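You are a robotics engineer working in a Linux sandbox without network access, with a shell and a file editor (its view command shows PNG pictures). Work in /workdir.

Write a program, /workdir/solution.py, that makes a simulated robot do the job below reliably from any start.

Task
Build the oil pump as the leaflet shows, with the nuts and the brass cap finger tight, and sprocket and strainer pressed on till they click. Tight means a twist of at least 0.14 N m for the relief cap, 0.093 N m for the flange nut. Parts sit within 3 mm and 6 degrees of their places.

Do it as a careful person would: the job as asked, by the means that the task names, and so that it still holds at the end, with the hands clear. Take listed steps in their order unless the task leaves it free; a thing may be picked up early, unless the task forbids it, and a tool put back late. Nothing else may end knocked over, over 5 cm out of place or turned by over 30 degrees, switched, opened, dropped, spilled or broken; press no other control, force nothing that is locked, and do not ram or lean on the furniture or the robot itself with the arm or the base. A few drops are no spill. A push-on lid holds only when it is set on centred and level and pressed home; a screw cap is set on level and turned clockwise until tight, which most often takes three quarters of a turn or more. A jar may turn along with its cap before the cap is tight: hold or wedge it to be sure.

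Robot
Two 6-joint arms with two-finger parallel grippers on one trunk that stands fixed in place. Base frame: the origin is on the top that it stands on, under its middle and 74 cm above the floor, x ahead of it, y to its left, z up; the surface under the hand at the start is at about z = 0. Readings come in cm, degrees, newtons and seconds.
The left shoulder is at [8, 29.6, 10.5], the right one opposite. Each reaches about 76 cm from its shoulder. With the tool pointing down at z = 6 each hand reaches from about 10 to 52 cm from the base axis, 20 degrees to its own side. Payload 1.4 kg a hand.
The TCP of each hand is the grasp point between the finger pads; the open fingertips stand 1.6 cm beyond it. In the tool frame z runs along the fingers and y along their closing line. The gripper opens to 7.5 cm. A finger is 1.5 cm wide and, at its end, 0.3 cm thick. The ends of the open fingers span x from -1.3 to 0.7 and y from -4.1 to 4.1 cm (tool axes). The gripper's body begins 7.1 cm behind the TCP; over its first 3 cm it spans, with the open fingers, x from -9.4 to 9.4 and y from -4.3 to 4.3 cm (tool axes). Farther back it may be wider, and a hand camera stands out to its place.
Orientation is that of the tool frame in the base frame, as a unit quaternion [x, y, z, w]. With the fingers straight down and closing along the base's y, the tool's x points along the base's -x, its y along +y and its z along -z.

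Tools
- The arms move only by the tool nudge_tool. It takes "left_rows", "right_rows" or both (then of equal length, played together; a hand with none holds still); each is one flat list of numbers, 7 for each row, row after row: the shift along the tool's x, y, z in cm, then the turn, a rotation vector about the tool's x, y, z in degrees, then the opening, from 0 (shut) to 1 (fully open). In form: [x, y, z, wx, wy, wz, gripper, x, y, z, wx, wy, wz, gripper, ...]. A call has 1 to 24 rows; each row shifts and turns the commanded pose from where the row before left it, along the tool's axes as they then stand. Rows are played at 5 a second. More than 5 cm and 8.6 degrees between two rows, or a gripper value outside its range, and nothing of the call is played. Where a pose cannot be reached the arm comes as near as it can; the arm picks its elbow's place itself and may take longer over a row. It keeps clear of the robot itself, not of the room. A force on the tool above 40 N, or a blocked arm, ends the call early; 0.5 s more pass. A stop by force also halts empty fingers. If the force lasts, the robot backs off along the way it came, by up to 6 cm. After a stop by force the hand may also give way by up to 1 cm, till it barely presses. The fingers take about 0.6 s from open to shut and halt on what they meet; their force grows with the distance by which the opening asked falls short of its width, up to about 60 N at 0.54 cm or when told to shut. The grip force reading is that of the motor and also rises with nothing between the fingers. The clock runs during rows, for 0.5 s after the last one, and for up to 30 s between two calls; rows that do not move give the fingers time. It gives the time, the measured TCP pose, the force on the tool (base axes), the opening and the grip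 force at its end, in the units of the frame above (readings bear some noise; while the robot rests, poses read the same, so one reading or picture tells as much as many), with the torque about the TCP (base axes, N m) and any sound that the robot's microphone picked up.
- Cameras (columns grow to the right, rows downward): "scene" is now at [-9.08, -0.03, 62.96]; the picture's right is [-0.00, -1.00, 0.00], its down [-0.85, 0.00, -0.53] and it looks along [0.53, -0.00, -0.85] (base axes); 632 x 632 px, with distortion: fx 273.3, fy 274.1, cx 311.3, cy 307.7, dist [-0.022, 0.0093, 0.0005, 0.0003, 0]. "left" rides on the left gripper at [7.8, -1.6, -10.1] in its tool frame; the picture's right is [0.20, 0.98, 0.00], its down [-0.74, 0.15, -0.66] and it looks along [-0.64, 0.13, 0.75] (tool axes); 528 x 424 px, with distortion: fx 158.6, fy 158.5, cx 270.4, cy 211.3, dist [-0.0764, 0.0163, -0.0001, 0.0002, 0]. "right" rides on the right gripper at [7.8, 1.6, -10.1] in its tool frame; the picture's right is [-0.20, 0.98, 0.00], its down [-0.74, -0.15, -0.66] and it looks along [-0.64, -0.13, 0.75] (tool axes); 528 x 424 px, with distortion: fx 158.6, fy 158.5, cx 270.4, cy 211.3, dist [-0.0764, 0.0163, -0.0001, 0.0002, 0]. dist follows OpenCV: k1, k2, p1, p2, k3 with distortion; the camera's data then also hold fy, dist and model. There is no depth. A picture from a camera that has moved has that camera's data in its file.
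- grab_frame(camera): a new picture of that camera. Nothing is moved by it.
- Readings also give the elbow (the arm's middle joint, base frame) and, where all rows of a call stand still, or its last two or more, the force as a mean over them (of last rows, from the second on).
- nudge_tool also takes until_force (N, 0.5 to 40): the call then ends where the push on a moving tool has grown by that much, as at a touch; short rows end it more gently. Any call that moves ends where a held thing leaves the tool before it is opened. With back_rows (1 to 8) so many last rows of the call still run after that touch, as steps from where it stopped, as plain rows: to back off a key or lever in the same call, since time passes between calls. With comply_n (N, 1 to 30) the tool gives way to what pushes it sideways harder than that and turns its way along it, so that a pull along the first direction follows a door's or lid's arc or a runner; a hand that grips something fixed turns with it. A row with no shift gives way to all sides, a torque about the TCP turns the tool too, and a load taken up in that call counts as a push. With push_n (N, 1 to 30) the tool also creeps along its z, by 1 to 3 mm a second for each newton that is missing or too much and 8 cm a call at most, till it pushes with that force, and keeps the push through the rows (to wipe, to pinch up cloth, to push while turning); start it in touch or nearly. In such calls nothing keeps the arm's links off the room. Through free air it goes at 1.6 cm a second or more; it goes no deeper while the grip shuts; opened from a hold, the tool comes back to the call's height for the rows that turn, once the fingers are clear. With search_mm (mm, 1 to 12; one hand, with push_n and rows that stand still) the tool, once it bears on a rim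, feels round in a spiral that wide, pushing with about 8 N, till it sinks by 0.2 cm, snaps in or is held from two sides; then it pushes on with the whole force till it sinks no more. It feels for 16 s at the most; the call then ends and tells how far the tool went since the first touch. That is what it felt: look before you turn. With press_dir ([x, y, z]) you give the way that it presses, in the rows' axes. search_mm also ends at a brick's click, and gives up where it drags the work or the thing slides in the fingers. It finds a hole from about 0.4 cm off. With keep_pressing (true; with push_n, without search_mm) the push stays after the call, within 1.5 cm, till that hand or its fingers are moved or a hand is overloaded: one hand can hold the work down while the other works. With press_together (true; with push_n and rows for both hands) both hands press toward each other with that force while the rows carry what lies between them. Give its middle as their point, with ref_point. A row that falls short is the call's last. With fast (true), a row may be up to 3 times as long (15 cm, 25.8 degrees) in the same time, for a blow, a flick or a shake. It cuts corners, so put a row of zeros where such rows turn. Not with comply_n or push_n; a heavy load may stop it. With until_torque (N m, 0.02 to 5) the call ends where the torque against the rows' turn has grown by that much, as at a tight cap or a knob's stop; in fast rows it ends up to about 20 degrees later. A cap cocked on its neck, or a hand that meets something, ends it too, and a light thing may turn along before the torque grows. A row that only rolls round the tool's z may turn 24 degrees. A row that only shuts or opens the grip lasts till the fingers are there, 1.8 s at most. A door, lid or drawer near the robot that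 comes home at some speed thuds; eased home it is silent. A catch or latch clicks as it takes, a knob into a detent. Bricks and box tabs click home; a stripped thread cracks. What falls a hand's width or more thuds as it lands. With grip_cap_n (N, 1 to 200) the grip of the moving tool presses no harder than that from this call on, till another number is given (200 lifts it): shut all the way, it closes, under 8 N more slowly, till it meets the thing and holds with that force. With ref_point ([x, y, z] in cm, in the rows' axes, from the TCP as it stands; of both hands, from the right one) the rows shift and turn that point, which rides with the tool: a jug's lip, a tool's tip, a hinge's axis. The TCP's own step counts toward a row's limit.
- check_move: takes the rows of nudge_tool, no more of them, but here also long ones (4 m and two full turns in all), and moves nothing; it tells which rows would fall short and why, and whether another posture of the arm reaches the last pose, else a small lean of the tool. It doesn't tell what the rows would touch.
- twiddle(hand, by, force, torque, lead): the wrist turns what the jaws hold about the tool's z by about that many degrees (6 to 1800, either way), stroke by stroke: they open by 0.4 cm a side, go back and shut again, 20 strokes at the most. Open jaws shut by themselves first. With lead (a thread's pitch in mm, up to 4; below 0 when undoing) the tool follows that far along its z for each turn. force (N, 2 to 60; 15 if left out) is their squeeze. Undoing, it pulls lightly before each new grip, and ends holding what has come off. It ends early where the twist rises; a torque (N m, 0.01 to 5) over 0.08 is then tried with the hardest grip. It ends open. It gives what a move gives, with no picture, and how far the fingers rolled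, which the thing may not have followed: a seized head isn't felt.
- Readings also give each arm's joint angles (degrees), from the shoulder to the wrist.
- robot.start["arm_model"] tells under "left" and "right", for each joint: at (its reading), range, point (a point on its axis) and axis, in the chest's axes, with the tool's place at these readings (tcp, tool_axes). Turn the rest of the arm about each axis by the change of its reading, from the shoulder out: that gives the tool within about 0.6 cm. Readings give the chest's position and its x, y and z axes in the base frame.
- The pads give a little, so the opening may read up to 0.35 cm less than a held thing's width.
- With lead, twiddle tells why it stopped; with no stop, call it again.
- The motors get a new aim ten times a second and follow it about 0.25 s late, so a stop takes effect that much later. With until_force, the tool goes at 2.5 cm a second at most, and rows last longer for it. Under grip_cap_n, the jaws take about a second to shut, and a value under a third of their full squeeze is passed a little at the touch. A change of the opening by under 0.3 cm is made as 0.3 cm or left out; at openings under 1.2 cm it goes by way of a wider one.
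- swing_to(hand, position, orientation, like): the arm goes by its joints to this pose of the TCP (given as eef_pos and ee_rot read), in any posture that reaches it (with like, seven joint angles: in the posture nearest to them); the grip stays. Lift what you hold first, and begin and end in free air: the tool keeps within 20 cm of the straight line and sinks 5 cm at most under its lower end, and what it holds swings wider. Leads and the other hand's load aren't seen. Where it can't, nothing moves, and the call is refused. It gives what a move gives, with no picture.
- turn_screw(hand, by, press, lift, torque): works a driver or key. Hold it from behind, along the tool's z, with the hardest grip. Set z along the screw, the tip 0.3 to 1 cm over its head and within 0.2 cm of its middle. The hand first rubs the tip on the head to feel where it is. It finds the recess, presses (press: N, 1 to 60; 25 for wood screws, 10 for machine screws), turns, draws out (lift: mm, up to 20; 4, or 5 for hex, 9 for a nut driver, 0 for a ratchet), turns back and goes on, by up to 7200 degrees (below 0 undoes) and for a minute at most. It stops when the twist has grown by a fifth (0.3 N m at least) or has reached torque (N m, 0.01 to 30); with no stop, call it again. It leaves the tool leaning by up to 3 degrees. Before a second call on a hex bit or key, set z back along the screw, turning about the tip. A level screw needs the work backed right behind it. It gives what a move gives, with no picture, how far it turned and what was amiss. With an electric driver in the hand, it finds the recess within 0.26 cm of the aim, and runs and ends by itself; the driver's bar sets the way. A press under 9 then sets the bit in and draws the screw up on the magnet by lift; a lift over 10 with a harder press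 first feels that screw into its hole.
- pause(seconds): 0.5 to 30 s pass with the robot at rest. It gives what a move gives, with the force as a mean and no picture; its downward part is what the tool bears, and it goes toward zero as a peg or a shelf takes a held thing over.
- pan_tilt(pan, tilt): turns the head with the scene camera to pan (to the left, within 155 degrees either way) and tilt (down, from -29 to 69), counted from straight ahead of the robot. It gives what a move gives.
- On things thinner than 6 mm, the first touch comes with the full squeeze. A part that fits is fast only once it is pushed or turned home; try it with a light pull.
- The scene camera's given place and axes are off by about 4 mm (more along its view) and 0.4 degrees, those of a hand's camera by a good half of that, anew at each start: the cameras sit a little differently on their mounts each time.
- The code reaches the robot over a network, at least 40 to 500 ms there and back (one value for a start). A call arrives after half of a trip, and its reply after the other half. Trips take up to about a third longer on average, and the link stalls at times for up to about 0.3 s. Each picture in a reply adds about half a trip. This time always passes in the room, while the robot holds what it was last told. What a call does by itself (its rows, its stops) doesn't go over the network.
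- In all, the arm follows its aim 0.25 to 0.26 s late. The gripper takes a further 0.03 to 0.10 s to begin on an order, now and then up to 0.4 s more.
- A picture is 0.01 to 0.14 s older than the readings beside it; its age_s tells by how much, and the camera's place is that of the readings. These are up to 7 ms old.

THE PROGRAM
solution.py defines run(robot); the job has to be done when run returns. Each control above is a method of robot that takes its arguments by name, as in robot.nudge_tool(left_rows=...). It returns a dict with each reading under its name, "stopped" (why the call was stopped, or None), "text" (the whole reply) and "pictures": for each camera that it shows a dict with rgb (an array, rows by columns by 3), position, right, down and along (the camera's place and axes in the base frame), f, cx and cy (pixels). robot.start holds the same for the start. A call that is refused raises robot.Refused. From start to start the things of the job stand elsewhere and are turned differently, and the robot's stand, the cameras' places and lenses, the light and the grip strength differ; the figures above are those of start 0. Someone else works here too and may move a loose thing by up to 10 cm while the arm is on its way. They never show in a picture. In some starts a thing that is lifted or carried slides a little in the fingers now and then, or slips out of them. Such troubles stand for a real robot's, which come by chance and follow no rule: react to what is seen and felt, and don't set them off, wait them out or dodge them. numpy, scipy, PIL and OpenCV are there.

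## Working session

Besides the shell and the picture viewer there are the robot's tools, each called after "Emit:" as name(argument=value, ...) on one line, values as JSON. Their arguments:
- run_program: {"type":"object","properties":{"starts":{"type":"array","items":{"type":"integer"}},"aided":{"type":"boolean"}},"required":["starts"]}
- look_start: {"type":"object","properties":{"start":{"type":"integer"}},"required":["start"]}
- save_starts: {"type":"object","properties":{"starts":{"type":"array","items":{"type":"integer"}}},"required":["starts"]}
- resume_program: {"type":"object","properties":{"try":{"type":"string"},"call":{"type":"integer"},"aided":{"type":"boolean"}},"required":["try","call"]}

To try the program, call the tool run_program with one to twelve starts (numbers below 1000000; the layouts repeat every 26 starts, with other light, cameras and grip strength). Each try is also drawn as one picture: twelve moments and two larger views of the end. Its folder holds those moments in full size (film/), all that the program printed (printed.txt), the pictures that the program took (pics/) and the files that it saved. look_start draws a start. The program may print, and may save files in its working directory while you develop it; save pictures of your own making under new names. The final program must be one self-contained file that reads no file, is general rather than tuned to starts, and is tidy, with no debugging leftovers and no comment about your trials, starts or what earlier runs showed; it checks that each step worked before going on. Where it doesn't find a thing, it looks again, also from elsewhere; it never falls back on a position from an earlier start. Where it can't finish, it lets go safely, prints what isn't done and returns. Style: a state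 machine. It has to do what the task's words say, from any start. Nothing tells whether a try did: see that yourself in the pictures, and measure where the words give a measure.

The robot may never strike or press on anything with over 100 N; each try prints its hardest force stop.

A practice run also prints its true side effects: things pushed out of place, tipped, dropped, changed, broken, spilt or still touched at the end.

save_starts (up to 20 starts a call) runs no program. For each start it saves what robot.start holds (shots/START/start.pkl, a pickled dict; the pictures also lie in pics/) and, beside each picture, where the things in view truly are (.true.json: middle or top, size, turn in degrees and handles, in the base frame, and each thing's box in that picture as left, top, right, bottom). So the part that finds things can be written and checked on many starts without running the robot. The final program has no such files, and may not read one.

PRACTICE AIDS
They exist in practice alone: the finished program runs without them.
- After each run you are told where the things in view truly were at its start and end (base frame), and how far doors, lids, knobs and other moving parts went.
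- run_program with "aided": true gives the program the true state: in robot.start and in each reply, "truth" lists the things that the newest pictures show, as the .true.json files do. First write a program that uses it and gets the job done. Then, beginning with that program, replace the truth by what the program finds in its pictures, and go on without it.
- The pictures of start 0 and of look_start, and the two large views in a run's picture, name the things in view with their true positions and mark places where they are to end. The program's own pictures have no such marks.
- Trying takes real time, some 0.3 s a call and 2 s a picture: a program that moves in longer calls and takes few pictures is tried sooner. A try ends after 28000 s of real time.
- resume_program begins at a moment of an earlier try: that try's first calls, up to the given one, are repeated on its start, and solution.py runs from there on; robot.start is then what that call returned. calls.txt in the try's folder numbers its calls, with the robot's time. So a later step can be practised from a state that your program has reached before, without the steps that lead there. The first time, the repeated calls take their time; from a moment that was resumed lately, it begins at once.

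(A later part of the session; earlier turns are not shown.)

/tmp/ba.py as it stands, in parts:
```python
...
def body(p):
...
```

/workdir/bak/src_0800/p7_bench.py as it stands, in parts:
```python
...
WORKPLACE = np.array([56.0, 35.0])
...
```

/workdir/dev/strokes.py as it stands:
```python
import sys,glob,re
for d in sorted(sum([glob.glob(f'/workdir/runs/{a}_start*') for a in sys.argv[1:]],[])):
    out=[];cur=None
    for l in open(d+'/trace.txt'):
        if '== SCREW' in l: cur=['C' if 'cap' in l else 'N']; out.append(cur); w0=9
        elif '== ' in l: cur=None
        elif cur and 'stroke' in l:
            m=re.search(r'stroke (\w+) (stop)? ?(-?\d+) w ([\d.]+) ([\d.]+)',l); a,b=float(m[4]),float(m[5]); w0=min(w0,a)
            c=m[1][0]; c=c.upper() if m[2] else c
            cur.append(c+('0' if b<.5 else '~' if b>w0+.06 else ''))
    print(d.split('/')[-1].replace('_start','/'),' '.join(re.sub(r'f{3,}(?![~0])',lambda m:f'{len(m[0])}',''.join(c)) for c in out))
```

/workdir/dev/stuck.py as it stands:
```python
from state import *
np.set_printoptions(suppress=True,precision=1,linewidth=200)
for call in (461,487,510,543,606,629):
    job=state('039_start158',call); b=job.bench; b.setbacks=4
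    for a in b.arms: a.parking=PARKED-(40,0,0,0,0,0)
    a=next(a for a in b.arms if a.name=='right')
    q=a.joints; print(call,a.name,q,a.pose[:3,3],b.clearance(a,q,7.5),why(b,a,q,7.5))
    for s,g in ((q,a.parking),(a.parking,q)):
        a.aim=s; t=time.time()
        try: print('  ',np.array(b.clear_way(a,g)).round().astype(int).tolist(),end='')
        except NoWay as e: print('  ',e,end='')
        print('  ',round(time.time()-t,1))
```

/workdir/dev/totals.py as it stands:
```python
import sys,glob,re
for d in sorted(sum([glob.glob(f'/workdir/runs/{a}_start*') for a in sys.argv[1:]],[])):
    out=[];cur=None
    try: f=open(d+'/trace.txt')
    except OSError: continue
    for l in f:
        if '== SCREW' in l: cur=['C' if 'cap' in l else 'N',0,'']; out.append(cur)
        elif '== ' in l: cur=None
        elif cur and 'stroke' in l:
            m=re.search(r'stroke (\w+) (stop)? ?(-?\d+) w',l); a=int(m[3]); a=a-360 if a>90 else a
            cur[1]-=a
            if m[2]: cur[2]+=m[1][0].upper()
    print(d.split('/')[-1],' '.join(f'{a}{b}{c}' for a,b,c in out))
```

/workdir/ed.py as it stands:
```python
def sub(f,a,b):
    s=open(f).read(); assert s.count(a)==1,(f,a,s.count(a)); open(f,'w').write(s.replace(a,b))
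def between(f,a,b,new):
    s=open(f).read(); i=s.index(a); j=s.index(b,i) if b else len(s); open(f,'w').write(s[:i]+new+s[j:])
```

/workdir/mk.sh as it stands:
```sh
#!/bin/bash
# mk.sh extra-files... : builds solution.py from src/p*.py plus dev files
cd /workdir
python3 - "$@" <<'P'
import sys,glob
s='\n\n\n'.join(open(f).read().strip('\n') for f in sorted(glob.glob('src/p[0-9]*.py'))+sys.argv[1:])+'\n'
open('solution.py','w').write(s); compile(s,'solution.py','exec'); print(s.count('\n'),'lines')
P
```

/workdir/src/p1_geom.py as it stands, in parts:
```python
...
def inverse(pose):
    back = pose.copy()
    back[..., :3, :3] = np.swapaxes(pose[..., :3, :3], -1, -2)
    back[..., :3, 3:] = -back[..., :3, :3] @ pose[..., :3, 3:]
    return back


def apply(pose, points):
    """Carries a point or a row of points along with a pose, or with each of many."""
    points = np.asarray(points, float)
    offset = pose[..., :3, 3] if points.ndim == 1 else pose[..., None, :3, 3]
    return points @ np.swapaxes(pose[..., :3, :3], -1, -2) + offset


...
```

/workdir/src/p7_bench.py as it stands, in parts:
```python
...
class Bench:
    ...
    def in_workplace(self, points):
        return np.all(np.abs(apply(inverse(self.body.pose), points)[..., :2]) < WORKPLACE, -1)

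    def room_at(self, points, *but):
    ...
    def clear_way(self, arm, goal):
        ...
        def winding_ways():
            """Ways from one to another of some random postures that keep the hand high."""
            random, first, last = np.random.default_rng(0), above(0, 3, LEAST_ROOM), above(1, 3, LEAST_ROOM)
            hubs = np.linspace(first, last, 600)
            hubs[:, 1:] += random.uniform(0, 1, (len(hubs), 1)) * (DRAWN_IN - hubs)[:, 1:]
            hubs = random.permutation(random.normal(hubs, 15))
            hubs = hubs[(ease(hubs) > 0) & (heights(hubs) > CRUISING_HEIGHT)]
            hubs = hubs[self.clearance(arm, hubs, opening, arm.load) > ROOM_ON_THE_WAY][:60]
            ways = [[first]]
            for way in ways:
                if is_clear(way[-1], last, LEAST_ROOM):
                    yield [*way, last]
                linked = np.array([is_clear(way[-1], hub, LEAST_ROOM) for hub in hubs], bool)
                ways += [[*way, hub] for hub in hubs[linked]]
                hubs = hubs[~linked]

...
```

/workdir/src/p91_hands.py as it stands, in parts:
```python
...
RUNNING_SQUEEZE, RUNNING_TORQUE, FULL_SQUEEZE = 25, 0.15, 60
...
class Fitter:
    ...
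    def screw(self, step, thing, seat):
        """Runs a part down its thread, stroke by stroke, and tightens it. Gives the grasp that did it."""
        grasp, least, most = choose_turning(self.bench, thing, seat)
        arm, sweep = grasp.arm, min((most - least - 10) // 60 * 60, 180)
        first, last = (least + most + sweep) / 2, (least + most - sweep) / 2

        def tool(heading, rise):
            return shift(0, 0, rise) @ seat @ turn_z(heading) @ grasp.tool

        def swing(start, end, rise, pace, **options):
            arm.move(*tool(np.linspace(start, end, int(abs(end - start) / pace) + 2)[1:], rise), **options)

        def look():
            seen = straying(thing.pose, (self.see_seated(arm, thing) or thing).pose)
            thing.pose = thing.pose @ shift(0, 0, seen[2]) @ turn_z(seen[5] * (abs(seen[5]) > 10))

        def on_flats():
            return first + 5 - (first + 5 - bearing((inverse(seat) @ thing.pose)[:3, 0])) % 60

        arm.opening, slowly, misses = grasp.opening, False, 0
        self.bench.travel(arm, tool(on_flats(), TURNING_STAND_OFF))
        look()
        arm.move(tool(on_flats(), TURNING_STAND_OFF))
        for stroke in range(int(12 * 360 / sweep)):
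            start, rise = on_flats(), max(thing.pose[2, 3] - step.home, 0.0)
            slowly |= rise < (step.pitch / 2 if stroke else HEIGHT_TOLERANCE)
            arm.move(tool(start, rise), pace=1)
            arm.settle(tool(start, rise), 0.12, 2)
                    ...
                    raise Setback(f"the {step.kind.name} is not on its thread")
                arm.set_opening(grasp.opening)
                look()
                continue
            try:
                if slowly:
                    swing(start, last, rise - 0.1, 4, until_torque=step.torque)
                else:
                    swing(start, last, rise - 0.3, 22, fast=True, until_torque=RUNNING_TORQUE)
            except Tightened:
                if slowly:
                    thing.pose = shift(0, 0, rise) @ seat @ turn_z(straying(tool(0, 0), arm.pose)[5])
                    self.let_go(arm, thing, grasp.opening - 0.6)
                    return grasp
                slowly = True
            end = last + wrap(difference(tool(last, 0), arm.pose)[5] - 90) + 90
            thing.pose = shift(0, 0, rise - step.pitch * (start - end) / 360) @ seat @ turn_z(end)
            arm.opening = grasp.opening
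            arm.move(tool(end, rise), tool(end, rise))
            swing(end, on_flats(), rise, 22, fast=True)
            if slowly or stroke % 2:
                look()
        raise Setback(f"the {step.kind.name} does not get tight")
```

```bash
cd /workdir && python3 - <<'P'
from ed import sub
sub('src/p7_bench.py', """        return np.all(np.abs(apply(inverse(self.body.pose), points)[..., :2]) < WORKPLACE, -1)
""", """        behind_trunk = (points[..., 0] < 0) & (np.abs(points[..., 1]) < 6)
        return np.all(np.abs(apply(inverse(self.body.pose), points)[..., :2]) < WORKPLACE, -1) & ~behind_trunk
""")
sub('src/p7_bench.py', """            hubs = np.linspace(first, last, 600)
""", """            hubs = np.linspace(*sorted((first, last), key=tuple), 600)
""")
sub('src/p7_bench.py', '''"""Ways from one to another of some random postures that keep the hand high."""''', '''"""Ways from one to another of some random postures, the same there and back, that keep the hand high."""''')
P
python3 dev/stuck.py; grep -n -B2 -A3 "\] None \[" runs/039_start181/trace.txt | cut -c1-200; grep -n -B12 -A8 "SETBACK" runs/039_start181/trace.txt | grep -v "bearings\|    bear" | cut -c1-200 | head -60
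```

```text
461 right [130.5 -12.1 122.7  32.8  99.5  10.8] [-13.5  -4.7  10.5] [1.5] [('POLE', (1.5, 15)), ('guard', (5.5, 0)), ('POLE_FOOT', (6.2, 49))]
   [[130, -13, 116, 40, 100, 11], [136, -30, 116, 62, 79, -12], [117, -53, 103, 45, 78, 15], [-40, -31, 90, 56, 90, 0], [-40, -35, 100, 50, 90, 0]]   2.4
   [[-40, -31, 90, 56, 90, 0], [42, -55, 119, 47, 77, 4], [135, -27, 80, 54, 63, -7], [130, -13, 116, 40, 100, 11], [130, -12, 123, 33, 100, 11]]   2.1
487 right [130.3 -11.9 122.4  33.1  99.7  11. ] [-13.4  -4.6  10.5] [0.9] [('POLE', (0.9, 17)), ('guard', (5.5, 0)), ('POLE_FOOT', (6.1, 49))]
   [[130, -12, 116, 40, 100, 11], [135, -29, 116, 62, 79, -12], [117, -53, 103, 45, 78, 16], [-40, -31, 90, 56, 90, 0], [-40, -35, 100, 50, 90, 0]]   2.3
   [[-40, -31, 90, 56, 90, 0], [42, -55, 119, 47, 77, 4], [135, -27, 80, 54, 64, -7], [130, -12, 116, 40, 100, 11], [130, -12, 122, 33, 100, 11]]   2.1
510 right [130.4 -12.  122.5  33.3  99.7  10.9] [-13.4  -4.7  10.4] [0.9] [('POLE', (0.9, 17)), ('guard', (5.4, 0)), ('POLE_FOOT', (6.1, 49))]
   [[130, -12, 116, 40, 100, 11], [136, -30, 116, 62, 79, -12], [117, -53, 103, 45, 78, 15], [-40, -31, 90, 56, 90, 0], [-40, -35, 100, 50, 90, 0]]   2.4
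   [[-40, -31, 90, 56, 90, 0], [42, -55, 119, 47, 77, 4], [135, -27, 80, 54, 64, -7], [130, -12, 116, 40, 100, 11], [130, -12, 123, 33, 100, 11]]   2.1
543 right [130.3 -11.9 122.3  33.2  99.5  10.8] [-13.4  -4.6  10.5] [1.2] [('POLE', (1.2, 16)), ('guard', (5.5, 0)), ('POLE_FOOT', (6.2, 49))]
   [[130, -12, 116, 40, 100, 11], [135, -29, 116, 62, 79, -12], [117, -53, 103, 45, 78, 15], [-40, -31, 90, 56, 90, 0], [-40, -35, 100, 50, 90, 0]]   2.4
   [[-40, -31, 90, 56, 90, 0], [42, -55, 119, 47, 77, 4], [135, -27, 80, 54, 63, -7], [130, -12, 116, 40, 100, 11], [130, -12, 122, 33, 100, 11]]   2.1
606 right [130.3 -11.9 123.   32.8  99.5  10.8] [-13.4  -4.8  10.2] [0.9] [('POLE', (0.9, 17)), ('guard', (5.3, 0)), ('POLE_FOOT', (5.9, 49))]
   [[130, -4, 106, 52, 100, 11], [135, -26, 112, 67, 79, -12], [117, -49, 98, 51, 78, 15], [-40, -31, 90, 56, 90, 0], [-40, -35, 100, 50, 90, 0]]   2.1
   [[-40, -31, 90, 56, 90, 0], [117, -49, 98, 51, 78, 15], [135, -26, 112, 67, 79, -12], [130, -4, 106, 52, 100, 11], [130, -12, 123, 33, 100, 11]]   2.0
629 right [130.5 -12.3 122.9  32.8  99.5  10.8] [-13.4  -4.8  10.4] [0.9] [('POLE', (0.9, 17)), ('guard', (5.5, 0)), ('POLE_FOOT', (6.1, 49))]
   [[130, -13, 116, 40, 100, 11], [136, -30, 116, 62, 79, -12], [117, -53, 103, 45, 78, 15], [-40, -31, 90, 56, 90, 0], [-40, -35, 100, 50, 90, 0]]   2.3
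   [[-40, -31, 90, 56, 90, 0], [42, -55, 119, 47, 77, 4], [135, -27, 80, 54, 63, -7], [130, -13, 116, 40, 100, 11], [130, -12, 123, 33, 100, 11]]   2.1
12-[112 116]   inspect [1.0, -14.0] right [('flange nut', [1.42, -13.48, 0.53], 0, 0.71)]
13-[116 122]   inspect [-16.0, -2.0] right []
14:[116 122]   inspect [53.0, 32.0] None []
15:[116 122]   inspect [71.0, 8.0] None []
16:[116 122]   inspect [6.0, -31.0] None []
17-[120 153]   inspect [-2.0, -0.0] right []
18-[124 160]   inspect [40.0, 3.0] right []
19-[132 165]   inspect [50.0, -7.0] right [('oil strainer', [46.42, -2.54, 1.7], 84, 0.68)]
103-[511 600]   inspect [73.0, 8.0] left [('pump cover', [72.64, 8.08, 1.1], 0, 0.56)]
104-[513 602]   grasp left lean 44.96 w 0.0 0.0 merit -3.97 q [15.0, 64.0, 44.0, 30.0, 89.0, 87.0] [17.0, 45.0, 80.0, 13.0, 90.0, 89.0] to [64.59, 8.0, -0.0]
105-[513 602] == SLIDE pump cover
109-[527 620]    slid [72.64, 8.08, 1.1] [65.64, 8.08, 1.1] ('T', [71.1, 7.9, 1.1], -174.0, 0)
110-[527 620] == SEARCH pump cover
111-[527 620] == INSPECT pump cover
114-[539 632]   inspect [66.0, 8.0] left [('pump cover', [71.44, 8.19, 1.12], 0, 0.62)]
115:[541 634] !! SETBACK Setback there is no pump cover to be gripped where it was seen []
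116-[541 634] == RECOVER pump cover
117-[544 637] == SEARCH pump cover
118-[544 637] == INSPECT pump cover
121-[555 645]   inspect [71.0, 8.0] left [('pump cover', [71.41, 8.06, 1.12], 0, 0.6)]
122-[557 648]   grasp left lean 44.81 w 0.0 0.0 merit -3.87 q [15.0, 60.0, 52.0, 26.0, 89.0, 87.0] [18.0, 42.0, 84.0, 11.0, 90.0, 89.0] to [63.36, 7.94, 0.02]
123-[557 648] == SLIDE pump cover
--
220-[847 950]    inhand [0.7, 0.7, 0.7] 1.22 [0.05, 0.0, 0.02, 0.01, 0.08, -0.13]
221-[853 955]    lowered [0.03, 0.01, 0.28] -> [0.5, -0.16, -1.23, -0.99, -1.79, 0.78] [0.3, 0.6, 4.8, -0.03]
222-[854 955]    inhand [0.48, 0.63, 0.63] 1.22 [0.08, -0.0, 0.03, 0.0, 0.08, -0.06]
223-[854 955]    height 5.72 0.69 5.64 ('T', [43.2, 7.4, 6.6], -30.0, 27)
225-[858 962]    thread False [(5.91, 7.1), (6.3, 6.9), (6.59, -0.3), (7.88, -1.7)]
226-[862 967]    inhand [0.76, 0.76, 0.76] 1.22 [-0.07, 0.0, -0.03, 0.01, -0.03, -0.13]
227-[872 975]    lowered [-0.01, -0.03, 0.19] -> [0.48, -0.25, -0.82, -1.3, -2.03, 0.1] [0.9, -0.6, 1.3, -0.01]
228-[873 975]    inhand [0.58, 0.56, 0.5] 1.22 [-0.02, 0.0, -0.0, 0.0, -0.1, -0.05]
229-[873 975]    height 6.22 0.43 6.15 ('T', [42.8, 7.3, 7.0], -31.0, 27)
231-[877 983]    thread False [(5.9, 3.0), (6.37, 7.3), (6.57, -0.9), (7.55, -0.1)]
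232:[877 983] !! SETBACK Setback the flange nut does not go in ['set_in:2252']
233-[877 983] == RECOVER flange nut
234-[880 985] == SET_DOWN flange nut
235-[884 992]    inhand [0.8, 0.81, 0.81] 1.22 [-0.03, -0.0, -0.01, 0.0, -0.12, -0.0]
236-[894 1000]    lowered [-0.11, 0.09, 0.17] -> [0.28, -0.47, -0.11, -0.69, -0.32, -0.24] [0.2, 0.4, 1.4, 0.01]
237-[897 1003] == SEARCH flange nut
238-[897 1003] == INSPECT flange nut
239-[909 1022]   inspect [1.0, -14.0] right [('flange nut', [1.34, -13.44, 0.53], 0, 0.72)]
240-[911 1025]   grasp right lean 30.0 w 1.29 3.09 merit -3.84 q [123.0, -17.0, 143.0, 58.0, 117.0, 100.0] [43.0, 41.0, 62.0, 50.0, 72.0, -27.0] to [42.24, 8.1, 5.6]
```

```bash
cd /workdir && sed -n 100,160p runs/039_start181/trace.txt | grep -v "bearings" | cut -c1-200; grep -h "slid \[" runs/0[23][0-9]_start*/trace.txt | cut -c1-120 | tail -40; grep -n "def choose_slide" -A32 src/p8_plan.py
```

```text
[500 592] == INSPECT pump cover
[511 600]   inspect [73.0, 8.0] left [('pump cover', [72.64, 8.08, 1.1], 0, 0.56)]
[513 602]   grasp left lean 44.96 w 0.0 0.0 merit -3.97 q [15.0, 64.0, 44.0, 30.0, 89.0, 87.0] [17.0, 45.0, 80.0, 13.0, 90.0, 89.0] to [64.59, 8.0, -0.0]
[513 602] == SLIDE pump cover
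[522 613]     bear 4.0 3.65 [-5.6, 1.1, 2.6, -0.05]
[523 614]     bear 4.0 3.63 [-8.4, 2.6, 3.2, 0.01]
[524 615]     bear 4.0 3.68 [-3.3, 0.8, 3.4, 0.05]
[527 620]    slid [72.64, 8.08, 1.1] [65.64, 8.08, 1.1] ('T', [71.1, 7.9, 1.1], -174.0, 0)
[527 620] == SEARCH pump cover
[527 620] == INSPECT pump cover
[539 632]   inspect [66.0, 8.0] left [('pump cover', [71.44, 8.19, 1.12], 0, 0.62)]
[541 634] !! SETBACK Setback there is no pump cover to be gripped where it was seen []
[541 634] == RECOVER pump cover
[544 637] == SEARCH pump cover
[544 637] == INSPECT pump cover
[555 645]   inspect [71.0, 8.0] left [('pump cover', [71.41, 8.06, 1.12], 0, 0.6)]
[557 648]   grasp left lean 44.81 w 0.0 0.0 merit -3.87 q [15.0, 60.0, 52.0, 26.0, 89.0, 87.0] [18.0, 42.0, 84.0, 11.0, 90.0, 89.0] to [63.36, 7.94, 0.02]
[557 648] == SLIDE pump cover
[563 656]     bear 6.0 3.29 [1.1, -0.3, 5.2, 0.03]
[564 657]     bear 6.0 3.28 [2.0, -1.1, 5.9, -0.01]
[565 658]     bear 6.0 3.27 [0.9, 0.1, 6.6, -0.03]
[568 663]    slid [71.41, 8.06, 1.12] [64.41, 8.06, 1.12] ('T', [66.7, 7.8, 1.1], -178.0, 0)
[568 663] == SEARCH pump cover
[568 663] == INSPECT pump cover
[579 673]   inspect [64.0, 8.0] left [('pump cover', [66.94, 8.0, 1.12], 0, 0.56)]
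[581 675]   grasp left lean 45.0 w 2.35 4.15 merit -6.72 q [25.0, 61.0, 44.0, 36.0, 111.0, 21.0] [76.0, -31.0, 155.0, 46.0, 135.0, 71.0] to [18.94, 16.99, 0.0]
[581 675] == TAKE pump cover
[593 685]   took [0.64, 0.64, 0.64, 0.64, 0.63] 2.32 slip [0.25, 0.0, -0.02]
[593 685] == SET_DOWN pump cover
[597 692]    inhand [0.48, 0.61, 0.51] 2.32 [-0.08, 0.01, -0.22, 0.04, 0.55, -0.12]
[607 700]    lowered [-0.04, 0.01, 0.26] -> [0.13, -0.33, -0.03, -0.54, -0.44, -0.33] [-0.8, 0.6, 6.6, -0.08]
[610 704] == SEARCH pump cover
[619 722]   inspect [-16.0, -2.0] right []
[619 722] == INSPECT pump cover
[631 749]   inspect [20.0, 17.0] right [('pump cover', [19.89, 16.87, 1.13], 0, 0.77)]
[633 751]   grasp right lean 15.0 w 2.35 4.15 merit -0.53 q [74.0, 50.0, 52.0, 73.0, 102.0, 75.0] [46.0, 41.0, 58.0, 65.0, 88.0, 2.0] to [38.59, 4.39, 4.8]
[633 751] == TAKE pump cover
[645 761]   took [0.71, 0.71, 0.71, 0.71, 0.66] 2.32 slip [-0.03, 0.0, 0.12]
[645 761] == SET_IN pump cover
[648 765]    inhand [0.66, 0.67, 0.67] 2.32 [0.06, -0.0, 0.02, 0.03, -0.34, -0.13]
[659 773]    inhand [0.69, 0.69, 0.69] 2.32 [0.01, 0.0, -0.01, 0.02, 0.07, 0.02]
[673 785]    lowered [0.12, 0.06, 0.41] -> [-0.08, 0.07, -2.28, 0.57, -0.33, 0.14] [2.0, 2.0, 6.0, 0.01]
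[674 785]    inhand [0.71, 0.69, 0.67] 2.32 [0.05, 0.0, -0.03, -0.01, -0.19, -0.06]
[674 785]    height 4.78 0.04 4.73 ('T', [38.9, 5.0, 5.9], -135.0, 0)
[674 785] == LET_GO pump cover
[677 788] == CHECK pump cover
[678 788]    seated [0.67, 0.67, 0.67, 0.67] (323, 4.79, [0.03, -0.01, -0.03, -0.04, 0.1, -0.55]) ('T', [38.9, 5.0, 5.9], -135.0, 0)
[678 788] == SEARCH flange nut
[678 788] == INSPECT flange nut
[689 803]   inspect [44.0, -9.0] left [('flange nut', [44.2, -8.87, 0.53], 0, 0.72)]
[691 806]   grasp left lean 30.0 w 1.29 3.09 merit 2.26 q [47.0, 49.0, 61.0, 44.0, 100.0, 15.0] [32.0, 18.0, 98.0, 37.0, 93.0, 2.0] to [42.24, 8.1, 5.6]
[691 806] == TAKE flange nut
[702 816]   took [0.65, 0.65, 0.65, 0.65, 0.61] 1.22 slip [0.04, -0.0, 0.03]
[874 1496]    slid [54.87, 65.41, 1.11] [52.19, 58.94, 1.11] ('T', [53.1, 59.9, 1.1], -83.0, 0)
[785 1154]    slid [58.98, 72.74, 0.7] [56.3, 66.27, 0.7] ('T', [59.2, 73.3, 0.7], 172.0, 0)
[812 1198]    slid [58.85, 72.63, 0.68] [56.17, 66.16, 0.68] ('T', [59.1, 73.2, 0.7], 172.0, 0)
[840 1242]    slid [58.92, 72.77, 0.7] [56.24, 66.3, 0.7] ('T', [59.0, 73.1, 0.7], 172.0, 0)
[853 1265]    slid [58.56, 72.59, 0.69] [55.88, 66.13, 0.69] ('T', [59.0, 73.0, 0.7], 173.0, 0)
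[866 1288]    slid [58.43, 72.17, 0.7] [55.75, 65.7, 0.7] ('T', [58.3, 72.2, 0.7], 175.0, 0)
[881 1313]    slid [57.86, 71.55, 0.7] [55.18, 65.08, 0.7] ('T', [57.0, 68.1, 0.7], 175.0, 0)
[538 1007]    slid [40.91, 18.99, 0.53] [38.23, 12.52, 0.53] ('T', [38.7, 13.2, 0.6], -54.0, 0)
[193 398]    slid [72.26, 7.86, 0.99] [65.26, 7.86, 0.99] ('T', [72.3, 7.7, 1.1], -176.0, 0)
[206 427]    slid [72.38, 8.01, 1.08] [65.38, 8.01, 1.08] ('T', [72.2, 7.8, 1.1], -176.0, 0)
[219 455]    slid [72.17, 8.0, 1.06] [65.17, 8.0, 1.06] ('T', [72.1, 7.8, 1.1], -175.0, 0)
[232 484]    slid [72.13, 8.04, 1.04] [65.13, 8.04, 1.04] ('T', [72.0, 7.8, 1.1], -175.0, 0)
[253 538]    slid [72.02, 8.04, 1.04] [65.02, 8.04, 1.04] ('T', [71.9, 7.8, 1.1], -175.0, 0)
[275 593]    slid [71.92, 8.1, 1.07] [64.92, 8.1, 1.07] ('T', [71.8, 7.9, 1.1], -175.0, 0)
[296 647]    slid [71.84, 8.14, 1.08] [64.84, 8.14, 1.08] ('T', [71.6, 7.9, 1.1], -174.0, 0)
[317 702]    slid [71.77, 8.05, 1.07] [64.77, 8.05, 1.07] ('T', [71.5, 7.9, 1.1], -174.0, 0)
[338 757]    slid [71.54, 8.16, 1.09] [64.54, 8.16, 1.09] ('T', [71.4, 7.9, 1.1], -174.0, 0)
[359 812]    slid [71.32, 8.15, 1.08] [64.32, 8.15, 1.08] ('T', [71.4, 8.0, 1.1], -174.0, 0)
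[380 867]    slid [71.29, 8.28, 1.06] [64.29, 8.28, 1.06] ('T', [71.3, 8.0, 1.1], -174.0, 0)
[401 922]    slid [71.59, 8.22, 1.08] [64.59, 8.22, 1.08] ('T', [71.2, 8.0, 1.1], -174.0, 0)
[422 977]    slid [71.44, 8.17, 1.09] [64.44, 8.17, 1.09] ('T', [71.0, 8.0, 1.1], -173.0, 0)
[443 1031]    slid [71.2, 8.39, 1.08] [64.2, 8.39, 1.08] ('T', [70.9, 8.0, 1.1], -173.0, 0)
[464 1086]    slid [71.1, 8.3, 1.09] [64.1, 8.3, 1.09] ('T', [70.9, 8.1, 1.1], -173.0, 0)
[485 1140]    slid [71.0, 8.5, 1.04] [64.0, 8.5, 1.04] ('T', [70.8, 8.1, 1.1], -173.0, 0)
[507 1197]    slid [70.99, 8.35, 1.09] [63.99, 8.35, 1.09] ('T', [70.6, 8.1, 1.1], -172.0, 0)
[530 1253]    slid [70.77, 8.38, 1.08] [63.77, 8.38, 1.08] ('T', [70.5, 8.1, 1.1], -172.0, 0)
[184 274]    slid [58.88, 72.81, 0.69] [56.2, 66.34, 0.69] ('T', [57.1, 68.6, 0.7], 169.0, 0)
[109 231]    slid [72.46, 7.96, 1.04] [65.46, 7.96, 1.04] ('T', [66.8, 7.4, 1.1], 177.0, 0)
[640 841]    slid [40.18, 18.73, 0.53] [37.5, 12.26, 0.53] ('T', [38.4, 13.0, 0.6], -55.0, 0)
[301 458]    slid [72.53, 7.49, 1.05] [65.53, 7.49, 1.05] ('T', [66.5, 6.8, 1.1], 167.0, 0)
[319 451]    slid [71.19, 7.77, 1.04] [64.19, 7.77, 1.04] ('T', [66.8, 7.0, 1.1], 171.0, 0)
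[970 1274]    slid [58.33, 73.68, 0.69] [55.65, 67.21, 0.69] ('T', [58.3, 71.2, 0.7], 172.0, 0)
[995 1306]    slid [57.58, 71.59, 0.7] [54.9, 65.12, 0.7] ('T', [56.6, 67.7, 0.7], 173.0, 0)
[432 489]    slid [40.83, 17.89, 0.52] [38.15, 11.42, 0.52] ('T', [38.3, 12.8, 0.6], -55.0, 0)
[958 1357]    slid [59.08, 72.58, 0.7] [56.41, 66.12, 0.7] ('T', [57.3, 69.2, 0.7], 172.0, 0)
[331 374]    slid [73.17, 8.1, 1.15] [66.17, 8.1, 1.15] ('T', [67.3, 7.3, 1.1], 175.0, 0)
[810 1130]    slid [32.84, -20.05, 0.78] [30.16, -13.59, 0.78] ('T', [32.2, -20.3, 0.8], 109.0, 102)
[866 1213]    slid [32.92, -20.12, 0.77] [30.24, -13.66, 0.77] ('T', [32.2, -19.7, 0.8], 104.0, 103)
[527 620]    slid [72.64, 8.08, 1.1] [65.64, 8.08, 1.1] ('T', [71.1, 7.9, 1.1], -174.0, 0)
[568 663]    slid [71.41, 8.06, 1.12] [64.41, 8.06, 1.12] ('T', [66.7, 7.8, 1.1], -178.0, 0)
194:def choose_slide(bench, thing, arms):
195-    """A touch of the shut fingers' tips on top of a thing that slides it to where a hand can grip it; or None."""
196-    leans, rolls = combinations(np.arange(0, 71, 5), (0, 90, -90))
197-    ways = np.c_[circle(SLIDING_WAY, corners=16), np.zeros(16)]
198-    for way in sorted(ways, key=lambda way: length(thing.middle + way - HANDOVER)):
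199-        slides = shift(np.linspace(0, way, 8))
200-        target = slides[-1] @ thing.pose
201-        room = bench.room_at(apply(slides, thing.balls()[:, :3]), thing).min(1)
202-        is_free = room.min() >= min(room[0], 1) - 0.1
203-        if not (is_free and choose_grasp(bench, thing, Errand(target[None]), bench.arms, target)):
204-            continue
205-        options = []
206-        for arm, point in itertools.product(arms, touch_points(thing)):
207-            tools = (shift(point) @ turn_z(bearing(point - arm_root(arm.side)))
208-                     @ turn_y(-leans) @ POINTING_DOWN @ turn_z(rolls) @ shift(-FINGERTIP))
209-            merits = comfort(arm, tools, backed_off(tools), slides[-1] @ tools) - leans / 10
210-            for tool, merit in zip(tools[np.isfinite(merits)], merits[np.isfinite(merits)]):
211-                if bench.clearance(arm, arm.joints_at(slides @ tool), 0, ignore=[thing]).min() > 0.2:
212-                    options.append(Grasp(arm, inverse(thing.pose) @ tool, 0.0, 0.0, target, merit))
213-        if options:
214-            return max(options, key=lambda grasp: grasp.merit)
215-    return None
216-
217-
218-def choose_turning(bench, thing, seat):
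219-    """A grasp for turning a part about its seat, and the headings between which the hand can turn it."""
220-    tools, widths, merits, _ = grips(thing.kind)
221-    headings = np.arange(0, 720, 5)
222-    options = []
223-    for arm, k in itertools.product(bench.arms, np.flatnonzero((tools[:, 1, 1] > 0.99) & (tools[:, 2, 2] < -0.7))):
224-        places = seat @ turn_z(headings) @ tools[k]
225-        opening = widths[k] * 1.16 + 0.8
226-        free = np.isfinite(comfort(arm, places, shift(0, 0, TURNING_STAND_OFF) @ places))
```

```bash
cd /workdir && python3 - <<'P'
from ed import sub
f='src/p91_hands.py'
sub(f, '''"""Runs a part down its thread, stroke by stroke, and tightens it. Gives the grasp that did it."""''', '''"""Runs a part down its thread till its twist stops two strokes in a row. Gives the grasp that did it."""''')
sub(f, "arm.opening, slowly, misses = grasp.opening, False, 0", "arm.opening, slowly, stopped, misses = grasp.opening, False, False, 0")
sub(f, """                    swing(start, last, rise - 0.3, 22, fast=True, until_torque=RUNNING_TORQUE)
            except Tightened:
                if slowly:
""", """                    swing(start, last, rise - 0.3, 22, fast=True, until_torque=RUNNING_TORQUE)
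                stopped = False
            except Tightened:
                if stopped:
""")
sub(f, """                slowly = True
""", """                slowly = stopped = True
""")
P
sed -n 296,335p src/p91_hands.py; ./mk.sh dev/trace.py; awk 'length>120' src/p*.py | wc -l
```

```text
        arm.opening, slowly, stopped, misses = grasp.opening, False, False, 0
        self.bench.travel(arm, tool(on_flats(), TURNING_STAND_OFF))
        look()
        arm.move(tool(on_flats(), TURNING_STAND_OFF))
        for stroke in range(int(12 * 360 / sweep)):
            start, rise = on_flats(), max(thing.pose[2, 3] - step.home, 0.0)
            slowly |= rise < (step.pitch / 2 if stroke else HEIGHT_TOLERANCE)
            arm.move(tool(start, rise), pace=1)
            arm.settle(tool(start, rise), 0.12, 2)
            arm.set_opening(0, grip_cap_n=FULL_SQUEEZE if slowly else RUNNING_SQUEEZE)
            if not 0.85 * grasp.width < arm.width < 1.35 * grasp.width:
                misses += 1
                if misses > 2:
                    raise Setback(f"the {step.kind.name} is not on its thread")
                arm.set_opening(grasp.opening)
                look()
                continue
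            try:
                if slowly:
                    swing(start, last, rise - 0.1, 4, until_torque=step.torque)
                else:
                    swing(start, last, rise - 0.3, 22, fast=True, until_torque=RUNNING_TORQUE)
                stopped = False
            except Tightened:
                if stopped:
                    thing.pose = shift(0, 0, rise) @ seat @ turn_z(straying(tool(0, 0), arm.pose)[5])
                    self.let_go(arm, thing, grasp.opening - 0.6)
                    return grasp
                slowly = stopped = True
            end = last + wrap(difference(tool(last, 0), arm.pose)[5] - 90) + 90
            thing.pose = shift(0, 0, rise - step.pitch * (start - end) / 360) @ seat @ turn_z(end)
            arm.opening = grasp.opening
            arm.move(tool(end, rise), tool(end, rise))
            swing(end, on_flats(), rise, 22, fast=True)
            if slowly or stroke % 2:
                look()
        raise Setback(f"the {step.kind.name} does not get tight")
2682 lines
0
```

Emit:
run_program(starts=[181,188,189,190,191,192,193,194], aided=true)

```text
start 181: the program ran to its end; ended at 1576 s after 1406 calls; force stops 0; side effects: none; picture: runs/040_start181/film.png
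truly, at the start (base frame, cm): long shaft gear middle [45.0, 26.0, 3.7], turned -137.0 degrees; short shaft gear middle [55.2, 33.6, 2.4], turned 79.0 degrees; pump cover middle [72.5, 7.7, 1.1], turned -176.0 degrees; relief piston middle [20.8, 10.0, 2.1], turned 172.0 degrees; relief spring middle [24.6, -8.6, 1.3], turned 19.0 degrees; flange nut middle [0.9, -13.4, 0.6], turned -166.0 degrees; flange nut middle [39.9, -12.0, 0.6], turned 18.0 degrees; flange nut middle [43.6, -9.0, 0.6], turned -27.0 degrees; relief cap middle [30.1, 13.7, 1.5], turned -53.0 degrees; drive sprocket middle [62.2, 38.8, 0.7], turned -133.0 degrees; oil strainer middle [45.7, -3.0, 2.1], turned 145.0 degrees; leaflet middle [52.4, -20.6, 13.3], turned -133.0 degrees; engine oil bottle middle [19.8, -62.2, 10.2], turned -134.0 degrees
truly, at the end (base frame, cm): long shaft gear middle [39.3, 5.3, 4.9], turned -165.0 degrees; pump cover middle [38.9, 5.0, 5.9], turned -135.0 degrees; flange nut middle [39.0, 0.1, 6.2], turned 155.0 degrees; flange nut middle [41.9, 7.9, 6.2], turned 24.0 degrees; flange nut middle [34.0, 5.0, 6.2], turned -14.0 degrees; relief cap middle [33.1, -0.8, 6.3], turned -87.0 degrees; drive sprocket middle [39.3, 5.3, 7.8], turned 175.0 degrees; oil strainer middle [44.1, 1.7, 7.0], turned -124.0 degrees; leaflet middle [52.4, -20.6, 13.3], turned -133.0 degrees; engine oil bottle middle [19.8, -62.2, 10.2], turned -134.0 degrees
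Setback in INSPECT: there is no pump cover to be gripped where it was seen
Setback in INSPECT: there is no pump cover to be gripped where it was seen
Setback in INSPECT: a move of the right arm fell short
The pump is built.

start 188: the program ran to its end; ended at 1752 s after 1281 calls; force stops 0; side effects: none; picture: runs/040_start188/film.png
truly, at the start (base frame, cm): long shaft gear middle [30.1, 34.1, 3.7], turned -143.0 degrees; short shaft gear middle [40.3, 10.0, 2.4], turned 151.0 degrees; pump cover middle [28.6, 12.8, 1.1], turned -113.0 degrees; relief piston middle [48.2, -38.5, 2.1], turned -7.0 degrees; relief spring middle [21.1, -17.7, 1.3], turned 42.0 degrees; flange nut middle [27.0, -8.5, 0.6], turned 60.0 degrees; flange nut middle [29.4, -16.4, 0.6], turned -111.0 degrees; flange nut middle [26.2, -1.2, 0.6], turned -133.0 degrees; relief cap middle [47.9, -21.4, 1.5], turned -79.0 degrees; drive sprocket middle [52.2, 17.2, 0.7], turned -87.0 degrees; oil strainer middle [52.5, -1.6, 1.6], turned 178.0 degrees; leaflet middle [70.1, -1.1, 13.3], turned -91.0 degrees; white grease can middle [73.0, 57.0, 9.7], turned -89.0 degrees; white grease can cap middle [73.0, 57.0, 18.7], turned -89.0 degrees
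truly, at the end (base frame, cm): pump cover middle [39.0, -4.0, 5.9], turned -91.0 degrees; flange nut middle [42.5, -7.4, 6.2], turned 37.0 degrees; flange nut middle [35.5, -7.4, 6.2], turned -102.0 degrees; flange nut middle [39.0, 0.2, 6.2], turned -99.0 degrees; relief cap middle [39.0, -12.2, 6.3], turned -90.0 degrees; drive sprocket middle [39.0, -3.4, 7.8], turned -130.0 degrees; oil strainer middle [45.0, -2.6, 7.0], turned -168.0 degrees
Setback in TAKE: the short shaft gear is no longer where it was seen
Setback in INSPECT: there is no short shaft gear to be gripped where it was seen
The pump is built.

start 189: the program ran to its end; ended at 1440 s after 1107 calls; force stops 0; side effects: none; picture: runs/040_start189/film.png
truly, at the start (base frame, cm): long shaft gear middle [20.2, 9.7, 3.7], turned 51.0 degrees; short shaft gear middle [52.6, -11.7, 2.4], turned -82.0 degrees; pump cover middle [51.2, 27.6, 1.1], turned -139.0 degrees; relief piston middle [35.2, -29.4, 2.1], turned 64.0 degrees; relief spring middle [23.5, -34.7, 1.3], turned -104.0 degrees; flange nut middle [16.0, -5.4, 0.6], turned -59.0 degrees; flange nut middle [41.4, -30.3, 0.6], turned -43.0 degrees; flange nut middle [26.4, -17.4, 0.6], turned -87.0 degrees; relief cap middle [42.4, -55.7, 1.5], turned -29.0 degrees; drive sprocket middle [34.0, 10.9, 0.7], turned 101.0 degrees; oil strainer middle [32.1, 23.0, 1.6], turned -12.0 degrees; leaflet middle [67.1, -12.1, 13.3], turned -89.0 degrees; white grease can middle [73.0, 47.0, 9.7], turned -89.0 degrees; white grease can cap middle [73.0, 47.0, 18.7], turned -89.0 degrees
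truly, at the end (base frame, cm): long shaft gear middle [39.0, -13.4, 4.9], turned 21.0 degrees; pump cover middle [39.0, -14.0, 5.9], turned -90.0 degrees; flange nut middle [42.5, -17.4, 6.2], turned -116.0 degrees; flange nut middle [35.5, -17.4, 6.2], turned -43.0 degrees; flange nut middle [39.0, -9.8, 6.2], turned -98.0 degrees; relief cap middle [39.0, -22.2, 6.3], turned 15.0 degrees; drive sprocket middle [39.0, -13.4, 7.8], turned 80.0 degrees; oil strainer middle [45.0, -12.6, 7.0], turned 120.0 degrees
Setback in TAKE: the pump cover is no longer where it was seen
The pump is built.

start 190: the program ran to its end; ended at 1707 s after 1453 calls; force stops 0; side effects: none; picture: runs/040_start190/film.png
truly, at the start (base frame, cm): long shaft gear middle [51.7, 39.9, 3.7], turned 145.0 degrees; short shaft gear middle [52.9, 25.7, 2.4], turned 27.0 degrees; pump cover middle [26.6, 7.8, 1.1], turned -131.0 degrees; relief piston middle [51.1, 6.1, 2.1], turned -69.0 degrees; relief spring middle [21.4, -20.6, 1.3], turned 13.0 degrees; flange nut middle [30.9, -8.8, 0.6], turned 29.0 degrees; flange nut middle [23.2, -9.1, 0.6], turned 111.0 degrees; flange nut middle [38.0, -18.4, 0.6], turned -159.0 degrees; relief cap middle [21.6, -28.3, 1.5], turned -148.0 degrees; drive sprocket middle [31.8, 26.1, 0.7], turned 77.0 degrees; oil strainer middle [41.3, 42.4, 1.6], turned 126.0 degrees; leaflet middle [69.7, -3.0, 13.3], turned -87.0 degrees; engine oil bottle middle [73.0, -55.0, 10.2], turned -89.0 degrees
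truly, at the end (base frame, cm): pump cover middle [39.0, 6.1, 5.9], turned -90.0 degrees; flange nut middle [39.0, 10.2, 6.2], turned 39.0 degrees; flange nut middle [42.5, 2.6, 6.2], turned 141.0 degrees; flange nut middle [35.5, 2.6, 6.2], turned 139.0 degrees; relief cap middle [39.0, -2.2, 6.3], turned -74.0 degrees; drive sprocket middle [39.0, 6.6, 7.8], turned 45.0 degrees; oil strainer middle [45.0, 7.4, 7.0], turned -162.0 degrees
Setback in TAKE: stopped in row 3 (left hand): the held thing left the tool; the commanded pose is now the measured one
Setback in SET_IN: stopped in row 1 (left hand): the held thing left the tool; the commanded pose is now the measured one
Setback in SET_IN: stopped in row 4 (left hand): the held thing left the tool; the commanded pose is now the measured one
The pump is built.

start 191: the program ran to its end; ended at 1437 s after 1178 calls; force stops 0; side effects: none; picture: runs/040_start191/film.png
truly, at the start (base frame, cm): long shaft gear middle [27.4, -9.5, 3.7], turned 69.0 degrees; short shaft gear middle [25.7, 4.1, 2.4], turned 139.0 degrees; pump cover middle [51.6, 10.8, 1.1], turned -1.0 degrees; relief piston middle [50.8, -37.9, 2.1], turned -83.0 degrees; relief spring middle [53.8, -22.4, 1.3], turned 45.0 degrees; flange nut middle [38.7, 9.7, 0.6], turned -137.0 degrees; flange nut middle [16.5, -17.0, 0.6], turned -81.0 degrees; flange nut middle [26.6, -2.8, 0.6], turned -14.0 degrees; relief cap middle [34.0, -19.0, 1.5], turned 154.0 degrees; drive sprocket middle [26.5, 29.0, 0.7], turned -145.0 degrees; oil strainer middle [37.3, 22.2, 2.5], turned 172.0 degrees; leaflet middle [68.7, -6.5, 13.3], turned -89.0 degrees; white grease can middle [73.0, 57.0, 9.7], turned -89.0 degrees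; white grease can cap middle [73.0, 57.0, 18.7], turned -89.0 degrees
truly, at the end (base frame, cm): pump cover middle [38.9, -4.0, 5.9], turned -90.0 degrees; flange nut middle [35.5, -7.4, 6.2], turned -162.0 degrees; flange nut middle [39.0, 0.2, 6.2], turned -37.0 degrees; flange nut middle [42.5, -7.4, 6.2], turned -56.0 degrees; relief cap middle [39.0, -12.2, 6.3], turned -149.0 degrees; drive sprocket middle [39.0, -3.4, 7.8], turned 155.0 degrees; oil strainer middle [45.0, -2.6, 7.0], turned -139.0 degrees
The pump is built.

start 192: the program ran to its end; ended at 1546 s after 1168 calls; force stops 0; side effects: none; picture: runs/040_start192/film.png
truly, at the start (base frame, cm): long shaft gear middle [30.6, 0.8, 3.7], turned 60.0 degrees; short shaft gear middle [35.8, 22.2, 1.8], turned 88.0 degrees; pump cover middle [27.1, 12.7, 1.1], turned -179.0 degrees; relief piston middle [48.4, -41.9, 2.1], turned -59.0 degrees; relief spring middle [41.0, -20.8, 1.3], turned 171.0 degrees; flange nut middle [29.6, -21.1, 0.6], turned 173.0 degrees; flange nut middle [50.3, -37.0, 0.6], turned 166.0 degrees; flange nut middle [47.2, -21.8, 0.6], turned 111.0 degrees; relief cap middle [22.3, -22.6, 1.5], turned 29.0 degrees; drive sprocket middle [50.0, 20.8, 0.7], turned 136.0 degrees; oil strainer middle [37.3, 37.0, 1.6], turned 105.0 degrees; leaflet middle [70.0, 1.4, 13.3], turned -86.0 degrees; white grease can middle [73.0, 57.0, 9.7], turned -89.0 degrees; white grease can cap middle [73.0, 57.0, 18.7], turned -89.0 degrees
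truly, at the end (base frame, cm): long shaft gear middle [39.0, -3.4, 4.9], turned 50.0 degrees; pump cover middle [39.0, -4.0, 5.9], turned -90.0 degrees; flange nut middle [35.5, -7.4, 6.2], turned 178.0 degrees; flange nut middle [39.0, 0.2, 6.2], turned -142.0 degrees; flange nut middle [42.5, -7.4, 6.2], turned 167.0 degrees; relief cap middle [39.0, -12.2, 6.3], turned 66.0 degrees; drive sprocket middle [39.0, -3.4, 7.8], turned 95.0 degrees; oil strainer middle [45.0, -2.6, 7.0], turned 75.0 degrees
Setback in TAKE: the flange nut is no longer where it was seen
Setback in INSPECT: there is no flange nut to be gripped where it was seen
The pump is built.

start 193: the program ran to its end; ended at 1187 s after 1079 calls; force stops 0; side effects: none; picture: runs/040_start193/film.png
truly, at the start (base frame, cm): long shaft gear middle [38.3, 41.8, 3.7], turned 145.0 degrees; short shaft gear middle [26.3, 51.1, 2.4], turned -134.0 degrees; pump cover middle [7.6, 52.8, 1.1], turned -110.0 degrees; relief piston middle [20.0, 17.7, 2.1], turned -122.0 degrees; relief spring middle [23.8, 16.6, 1.3], turned -111.0 degrees; flange nut middle [38.7, 34.9, 0.6], turned -51.0 degrees; flange nut middle [7.2, 14.1, 0.6], turned -167.0 degrees; flange nut middle [42.7, 23.0, 0.6], turned -110.0 degrees; relief cap middle [33.5, 24.5, 1.5], turned -145.0 degrees; drive sprocket middle [37.1, 55.4, 0.7], turned 45.0 degrees; oil strainer middle [6.4, 76.4, 1.6], turned 116.0 degrees; engine oil bottle middle [58.0, -20.0, 10.2], turned -89.0 degrees; leaflet middle [53.3, 48.4, 13.3], turned -88.0 degrees
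truly, at the end (base frame, cm): long shaft gear middle [24.0, 41.6, 4.9], turned 166.0 degrees; short shaft gear middle [24.0, 38.4, 3.6], turned -143.0 degrees; pump cover middle [24.0, 41.1, 5.9], turned -90.0 degrees; flange nut middle [20.5, 37.6, 6.2], turned -100.0 degrees; flange nut middle [24.0, 45.2, 6.2], turned -80.0 degrees; flange nut middle [27.5, 37.6, 6.2], turned -57.0 degrees; relief cap middle [24.0, 32.8, 6.3], turned -119.0 degrees; drive sprocket middle [24.0, 41.6, 7.8], turned 40.0 degrees; oil strainer middle [30.0, 42.4, 7.0], turned -90.0 degrees; leaflet middle [53.3, 48.4, 13.3], turned -88.0 degrees; engine oil bottle middle [58.0, -20.0, 10.2], turned -89.0 degrees
The pump is built.

start 194: the program ran to its end; ended at 1371 s after 1248 calls; force stops 0; side effects: none; picture: runs/040_start194/film.png
truly, at the start (base frame, cm): long shaft gear middle [22.7, 36.6, 3.7], turned 77.0 degrees; short shaft gear middle [40.7, 18.1, 2.4], turned -125.0 degrees; pump cover middle [21.0, 19.6, 1.1], turned 51.0 degrees; relief piston middle [29.6, -4.9, 2.1], turned -158.0 degrees; relief spring middle [34.0, -37.9, 1.3], turned -53.0 degrees; flange nut middle [51.5, 0.8, 0.6], turned -133.0 degrees; flange nut middle [15.3, 1.6, 0.6], turned -58.0 degrees; flange nut middle [23.6, -14.2, 0.6], turned 127.0 degrees; relief cap middle [44.6, -34.5, 1.5], turned 13.0 degrees; drive sprocket middle [51.7, 25.8, 0.7], turned -80.0 degrees; oil strainer middle [21.4, -1.3, 1.6], turned -111.0 degrees; leaflet middle [68.4, -1.5, 13.3], turned -91.0 degrees; engine oil bottle middle [73.0, -55.0, 10.2], turned -89.0 degrees
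truly, at the end (base frame, cm): long shaft gear middle [39.0, 6.6, 4.9], turned 13.0 degrees; pump cover middle [39.0, 6.0, 5.9], turned -90.0 degrees; flange nut middle [35.5, 2.6, 6.2], turned -164.0 degrees; flange nut middle [42.5, 2.6, 6.2], turned -23.0 degrees; flange nut middle [39.0, 10.2, 6.2], turned 142.0 degrees; relief cap middle [39.0, -2.2, 6.3], turned 20.0 degrees; drive sprocket middle [39.0, 6.6, 7.8], turned -110.0 degrees; oil strainer middle [45.0, 7.4, 7.0], turned 176.0 degrees
The pump is built.
```

```bash
cd /workdir && ./mk.sh && python3 dev/strokes.py 040; python3 dev/totals.py 040; grep -h HEARD runs/040*/trace.txt | sed -E 's/^\[[0-9 ]+\] +//; s/[0-9.]+/N/g' | sort | uniq -c; grep -c "\] None \[\|NoWay" runs/040*/trace.txt; grep -n -B3 -A6 "fell short" runs/040_start181/trace.txt | cut -c1-220; grep -h "slid \[" runs/040_start181/trace.txt
```

```text
2587 lines
040/181 N17SS N16sSS N11F~S C5SS
040/188 N11SS N16sSS N11SS C4sSS
040/189 N11SS N11FS N11SS C5SS
040/190 N10sSS N16sSS N11SS C7sSS
040/191 N17SS N11FS N11FS C4sSS
040/192 N11SS N11FS N12SS C4sSS
040/193 N11SS N11FS N15ssSS C5SS
040/194 N11SS N35SS N11FS C5FS
040_start181 N2091SS N2098SS N2104FS C1020SS
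040_start188 N2095SS N2081SS N2096SS C1006SS
040_start189 N2094SS N2100FS N2100SS C1008SS
040_start190 N2093SS N2096SS N2097SS C1006SS
040_start191 N2092SS N2099FS N2098FS C1005SS
040_start192 N2095SS N2101FS N2117SS C1016SS
040_start193 N2091SS N2099FS N2094SS C1022SS
040_start194 N2094SS N2099SS N2118FS C1018FS
     16 HEARD snap
runs/040_start181/trace.txt:0
runs/040_start188/trace.txt:0
runs/040_start189/trace.txt:0
runs/040_start190/trace.txt:0
runs/040_start191/trace.txt:0
runs/040_start192/trace.txt:0
runs/040_start193/trace.txt:0
runs/040_start194/trace.txt:0
189-[708 768] == SEARCH flange nut
190-[708 768] == INSPECT flange nut
191-[713 777] SHORT right row 19 (row 19: joint 4 at its end (1 is at the shoulder); short by 1.7 cm and 4.0 degrees) [104.3, -33.3, 0.0, 95.6, 87.7, 98.3, 32.6]
192:[713 777] !! SETBACK FellShort a move of the right arm fell short ['inspect:1948', 'face:1917', 'travel:1600', 'follow:1317', '_play:1341']
193-[713 777] == RECOVER flange nut
194-[715 779] == SEARCH flange nut
195-[715 779] == INSPECT flange nut
196-[727 790]   inspect [1.0, -13.0] right [('flange nut', [1.46, -13.51, 0.53], 0, 0.77)]
197-[729 794]   grasp right lean 22.5 w 1.29 3.09 merit -0.51 q [113.0, -30.0, 150.0, 43.0, 104.0, 46.0] [41.0, 27.0, 83.0, 48.0, 86.0, -2.0] to [39.41, 0.22, 5.6]
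198-[729 794] == TAKE flange nut
[312 330]    slid [72.56, 7.6, 1.06] [65.56, 7.6, 1.06] ('T', [68.3, 7.7, 1.1], -176.0, 0)
[351 372]    slid [68.48, 7.71, 1.08] [68.48, 14.71, 1.08] ('T', [67.6, 12.4, 1.1], 169.0, 0)
[403 431]    slid [67.9, 12.54, 1.13] [62.95, 7.59, 1.13] ('T', [63.8, 8.8, 1.1], 171.0, 0)
```

```bash
cd /workdir && ./mk.sh && cp solution.py bak/solution_0230.py && cp -r src bak/src_0230 && awk 'length>120' solution.py | wc -l; grep -n -i -E "start [0-9]|trial|debug|truth|open\(|earlier|pickle|print\(" solution.py; sed -n 1,40p solution.py; md5sum solution.py
```

```text
2587 lines
0
2402:                print(f"Setback in {state.name}: {trouble}")
2408:        print("Not done: " + ", ".join(step.kind.name for step in self.to_do) if self.to_do else "The pump is built.")
"""Builds the oil pump in the leaflet's order: both gears, the cover, three nuts, the relief valve's piston,
spring and cap, the sprocket and the strainer.

The parts are found, and their poses measured, by fitting models of their shapes to the edges in the cameras'
pictures. The same fits of the pump body tell each arm how far its hand lies off its readings. A state machine
(Job, at the end) takes each part through the same states: search, inspect, take, set in, press or screw, check.
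A step that does not work out is a setback, after which the part is looked for anew.
"""

import contextlib
import itertools
import math
import re
from collections import Counter
from dataclasses import dataclass
from enum import Enum, auto
from functools import cached_property, lru_cache, partial

import cv2
import numpy as np
from scipy import ndimage
from scipy.spatial import ConvexHull, cKDTree
from scipy.spatial.transform import Rotation


# ---------------------------------------------------------------------------
# Poses: 4 x 4 matrices, in centimetres and degrees
# ---------------------------------------------------------------------------

UP = np.array([0.0, 0.0, 1.0])


def shift(x, y=None, z=None):
    offset = np.asarray(x, float) if y is None else np.stack(np.broadcast_arrays(x, y, z), -1)
    pose = np.tile(np.eye(4), offset.shape[:-1] + (1, 1))
    pose[..., :3, 3] = offset
    return pose


def turn(vector):
f441cf0bf4f4ea8edbbb39f1df916f56  solution.py
```

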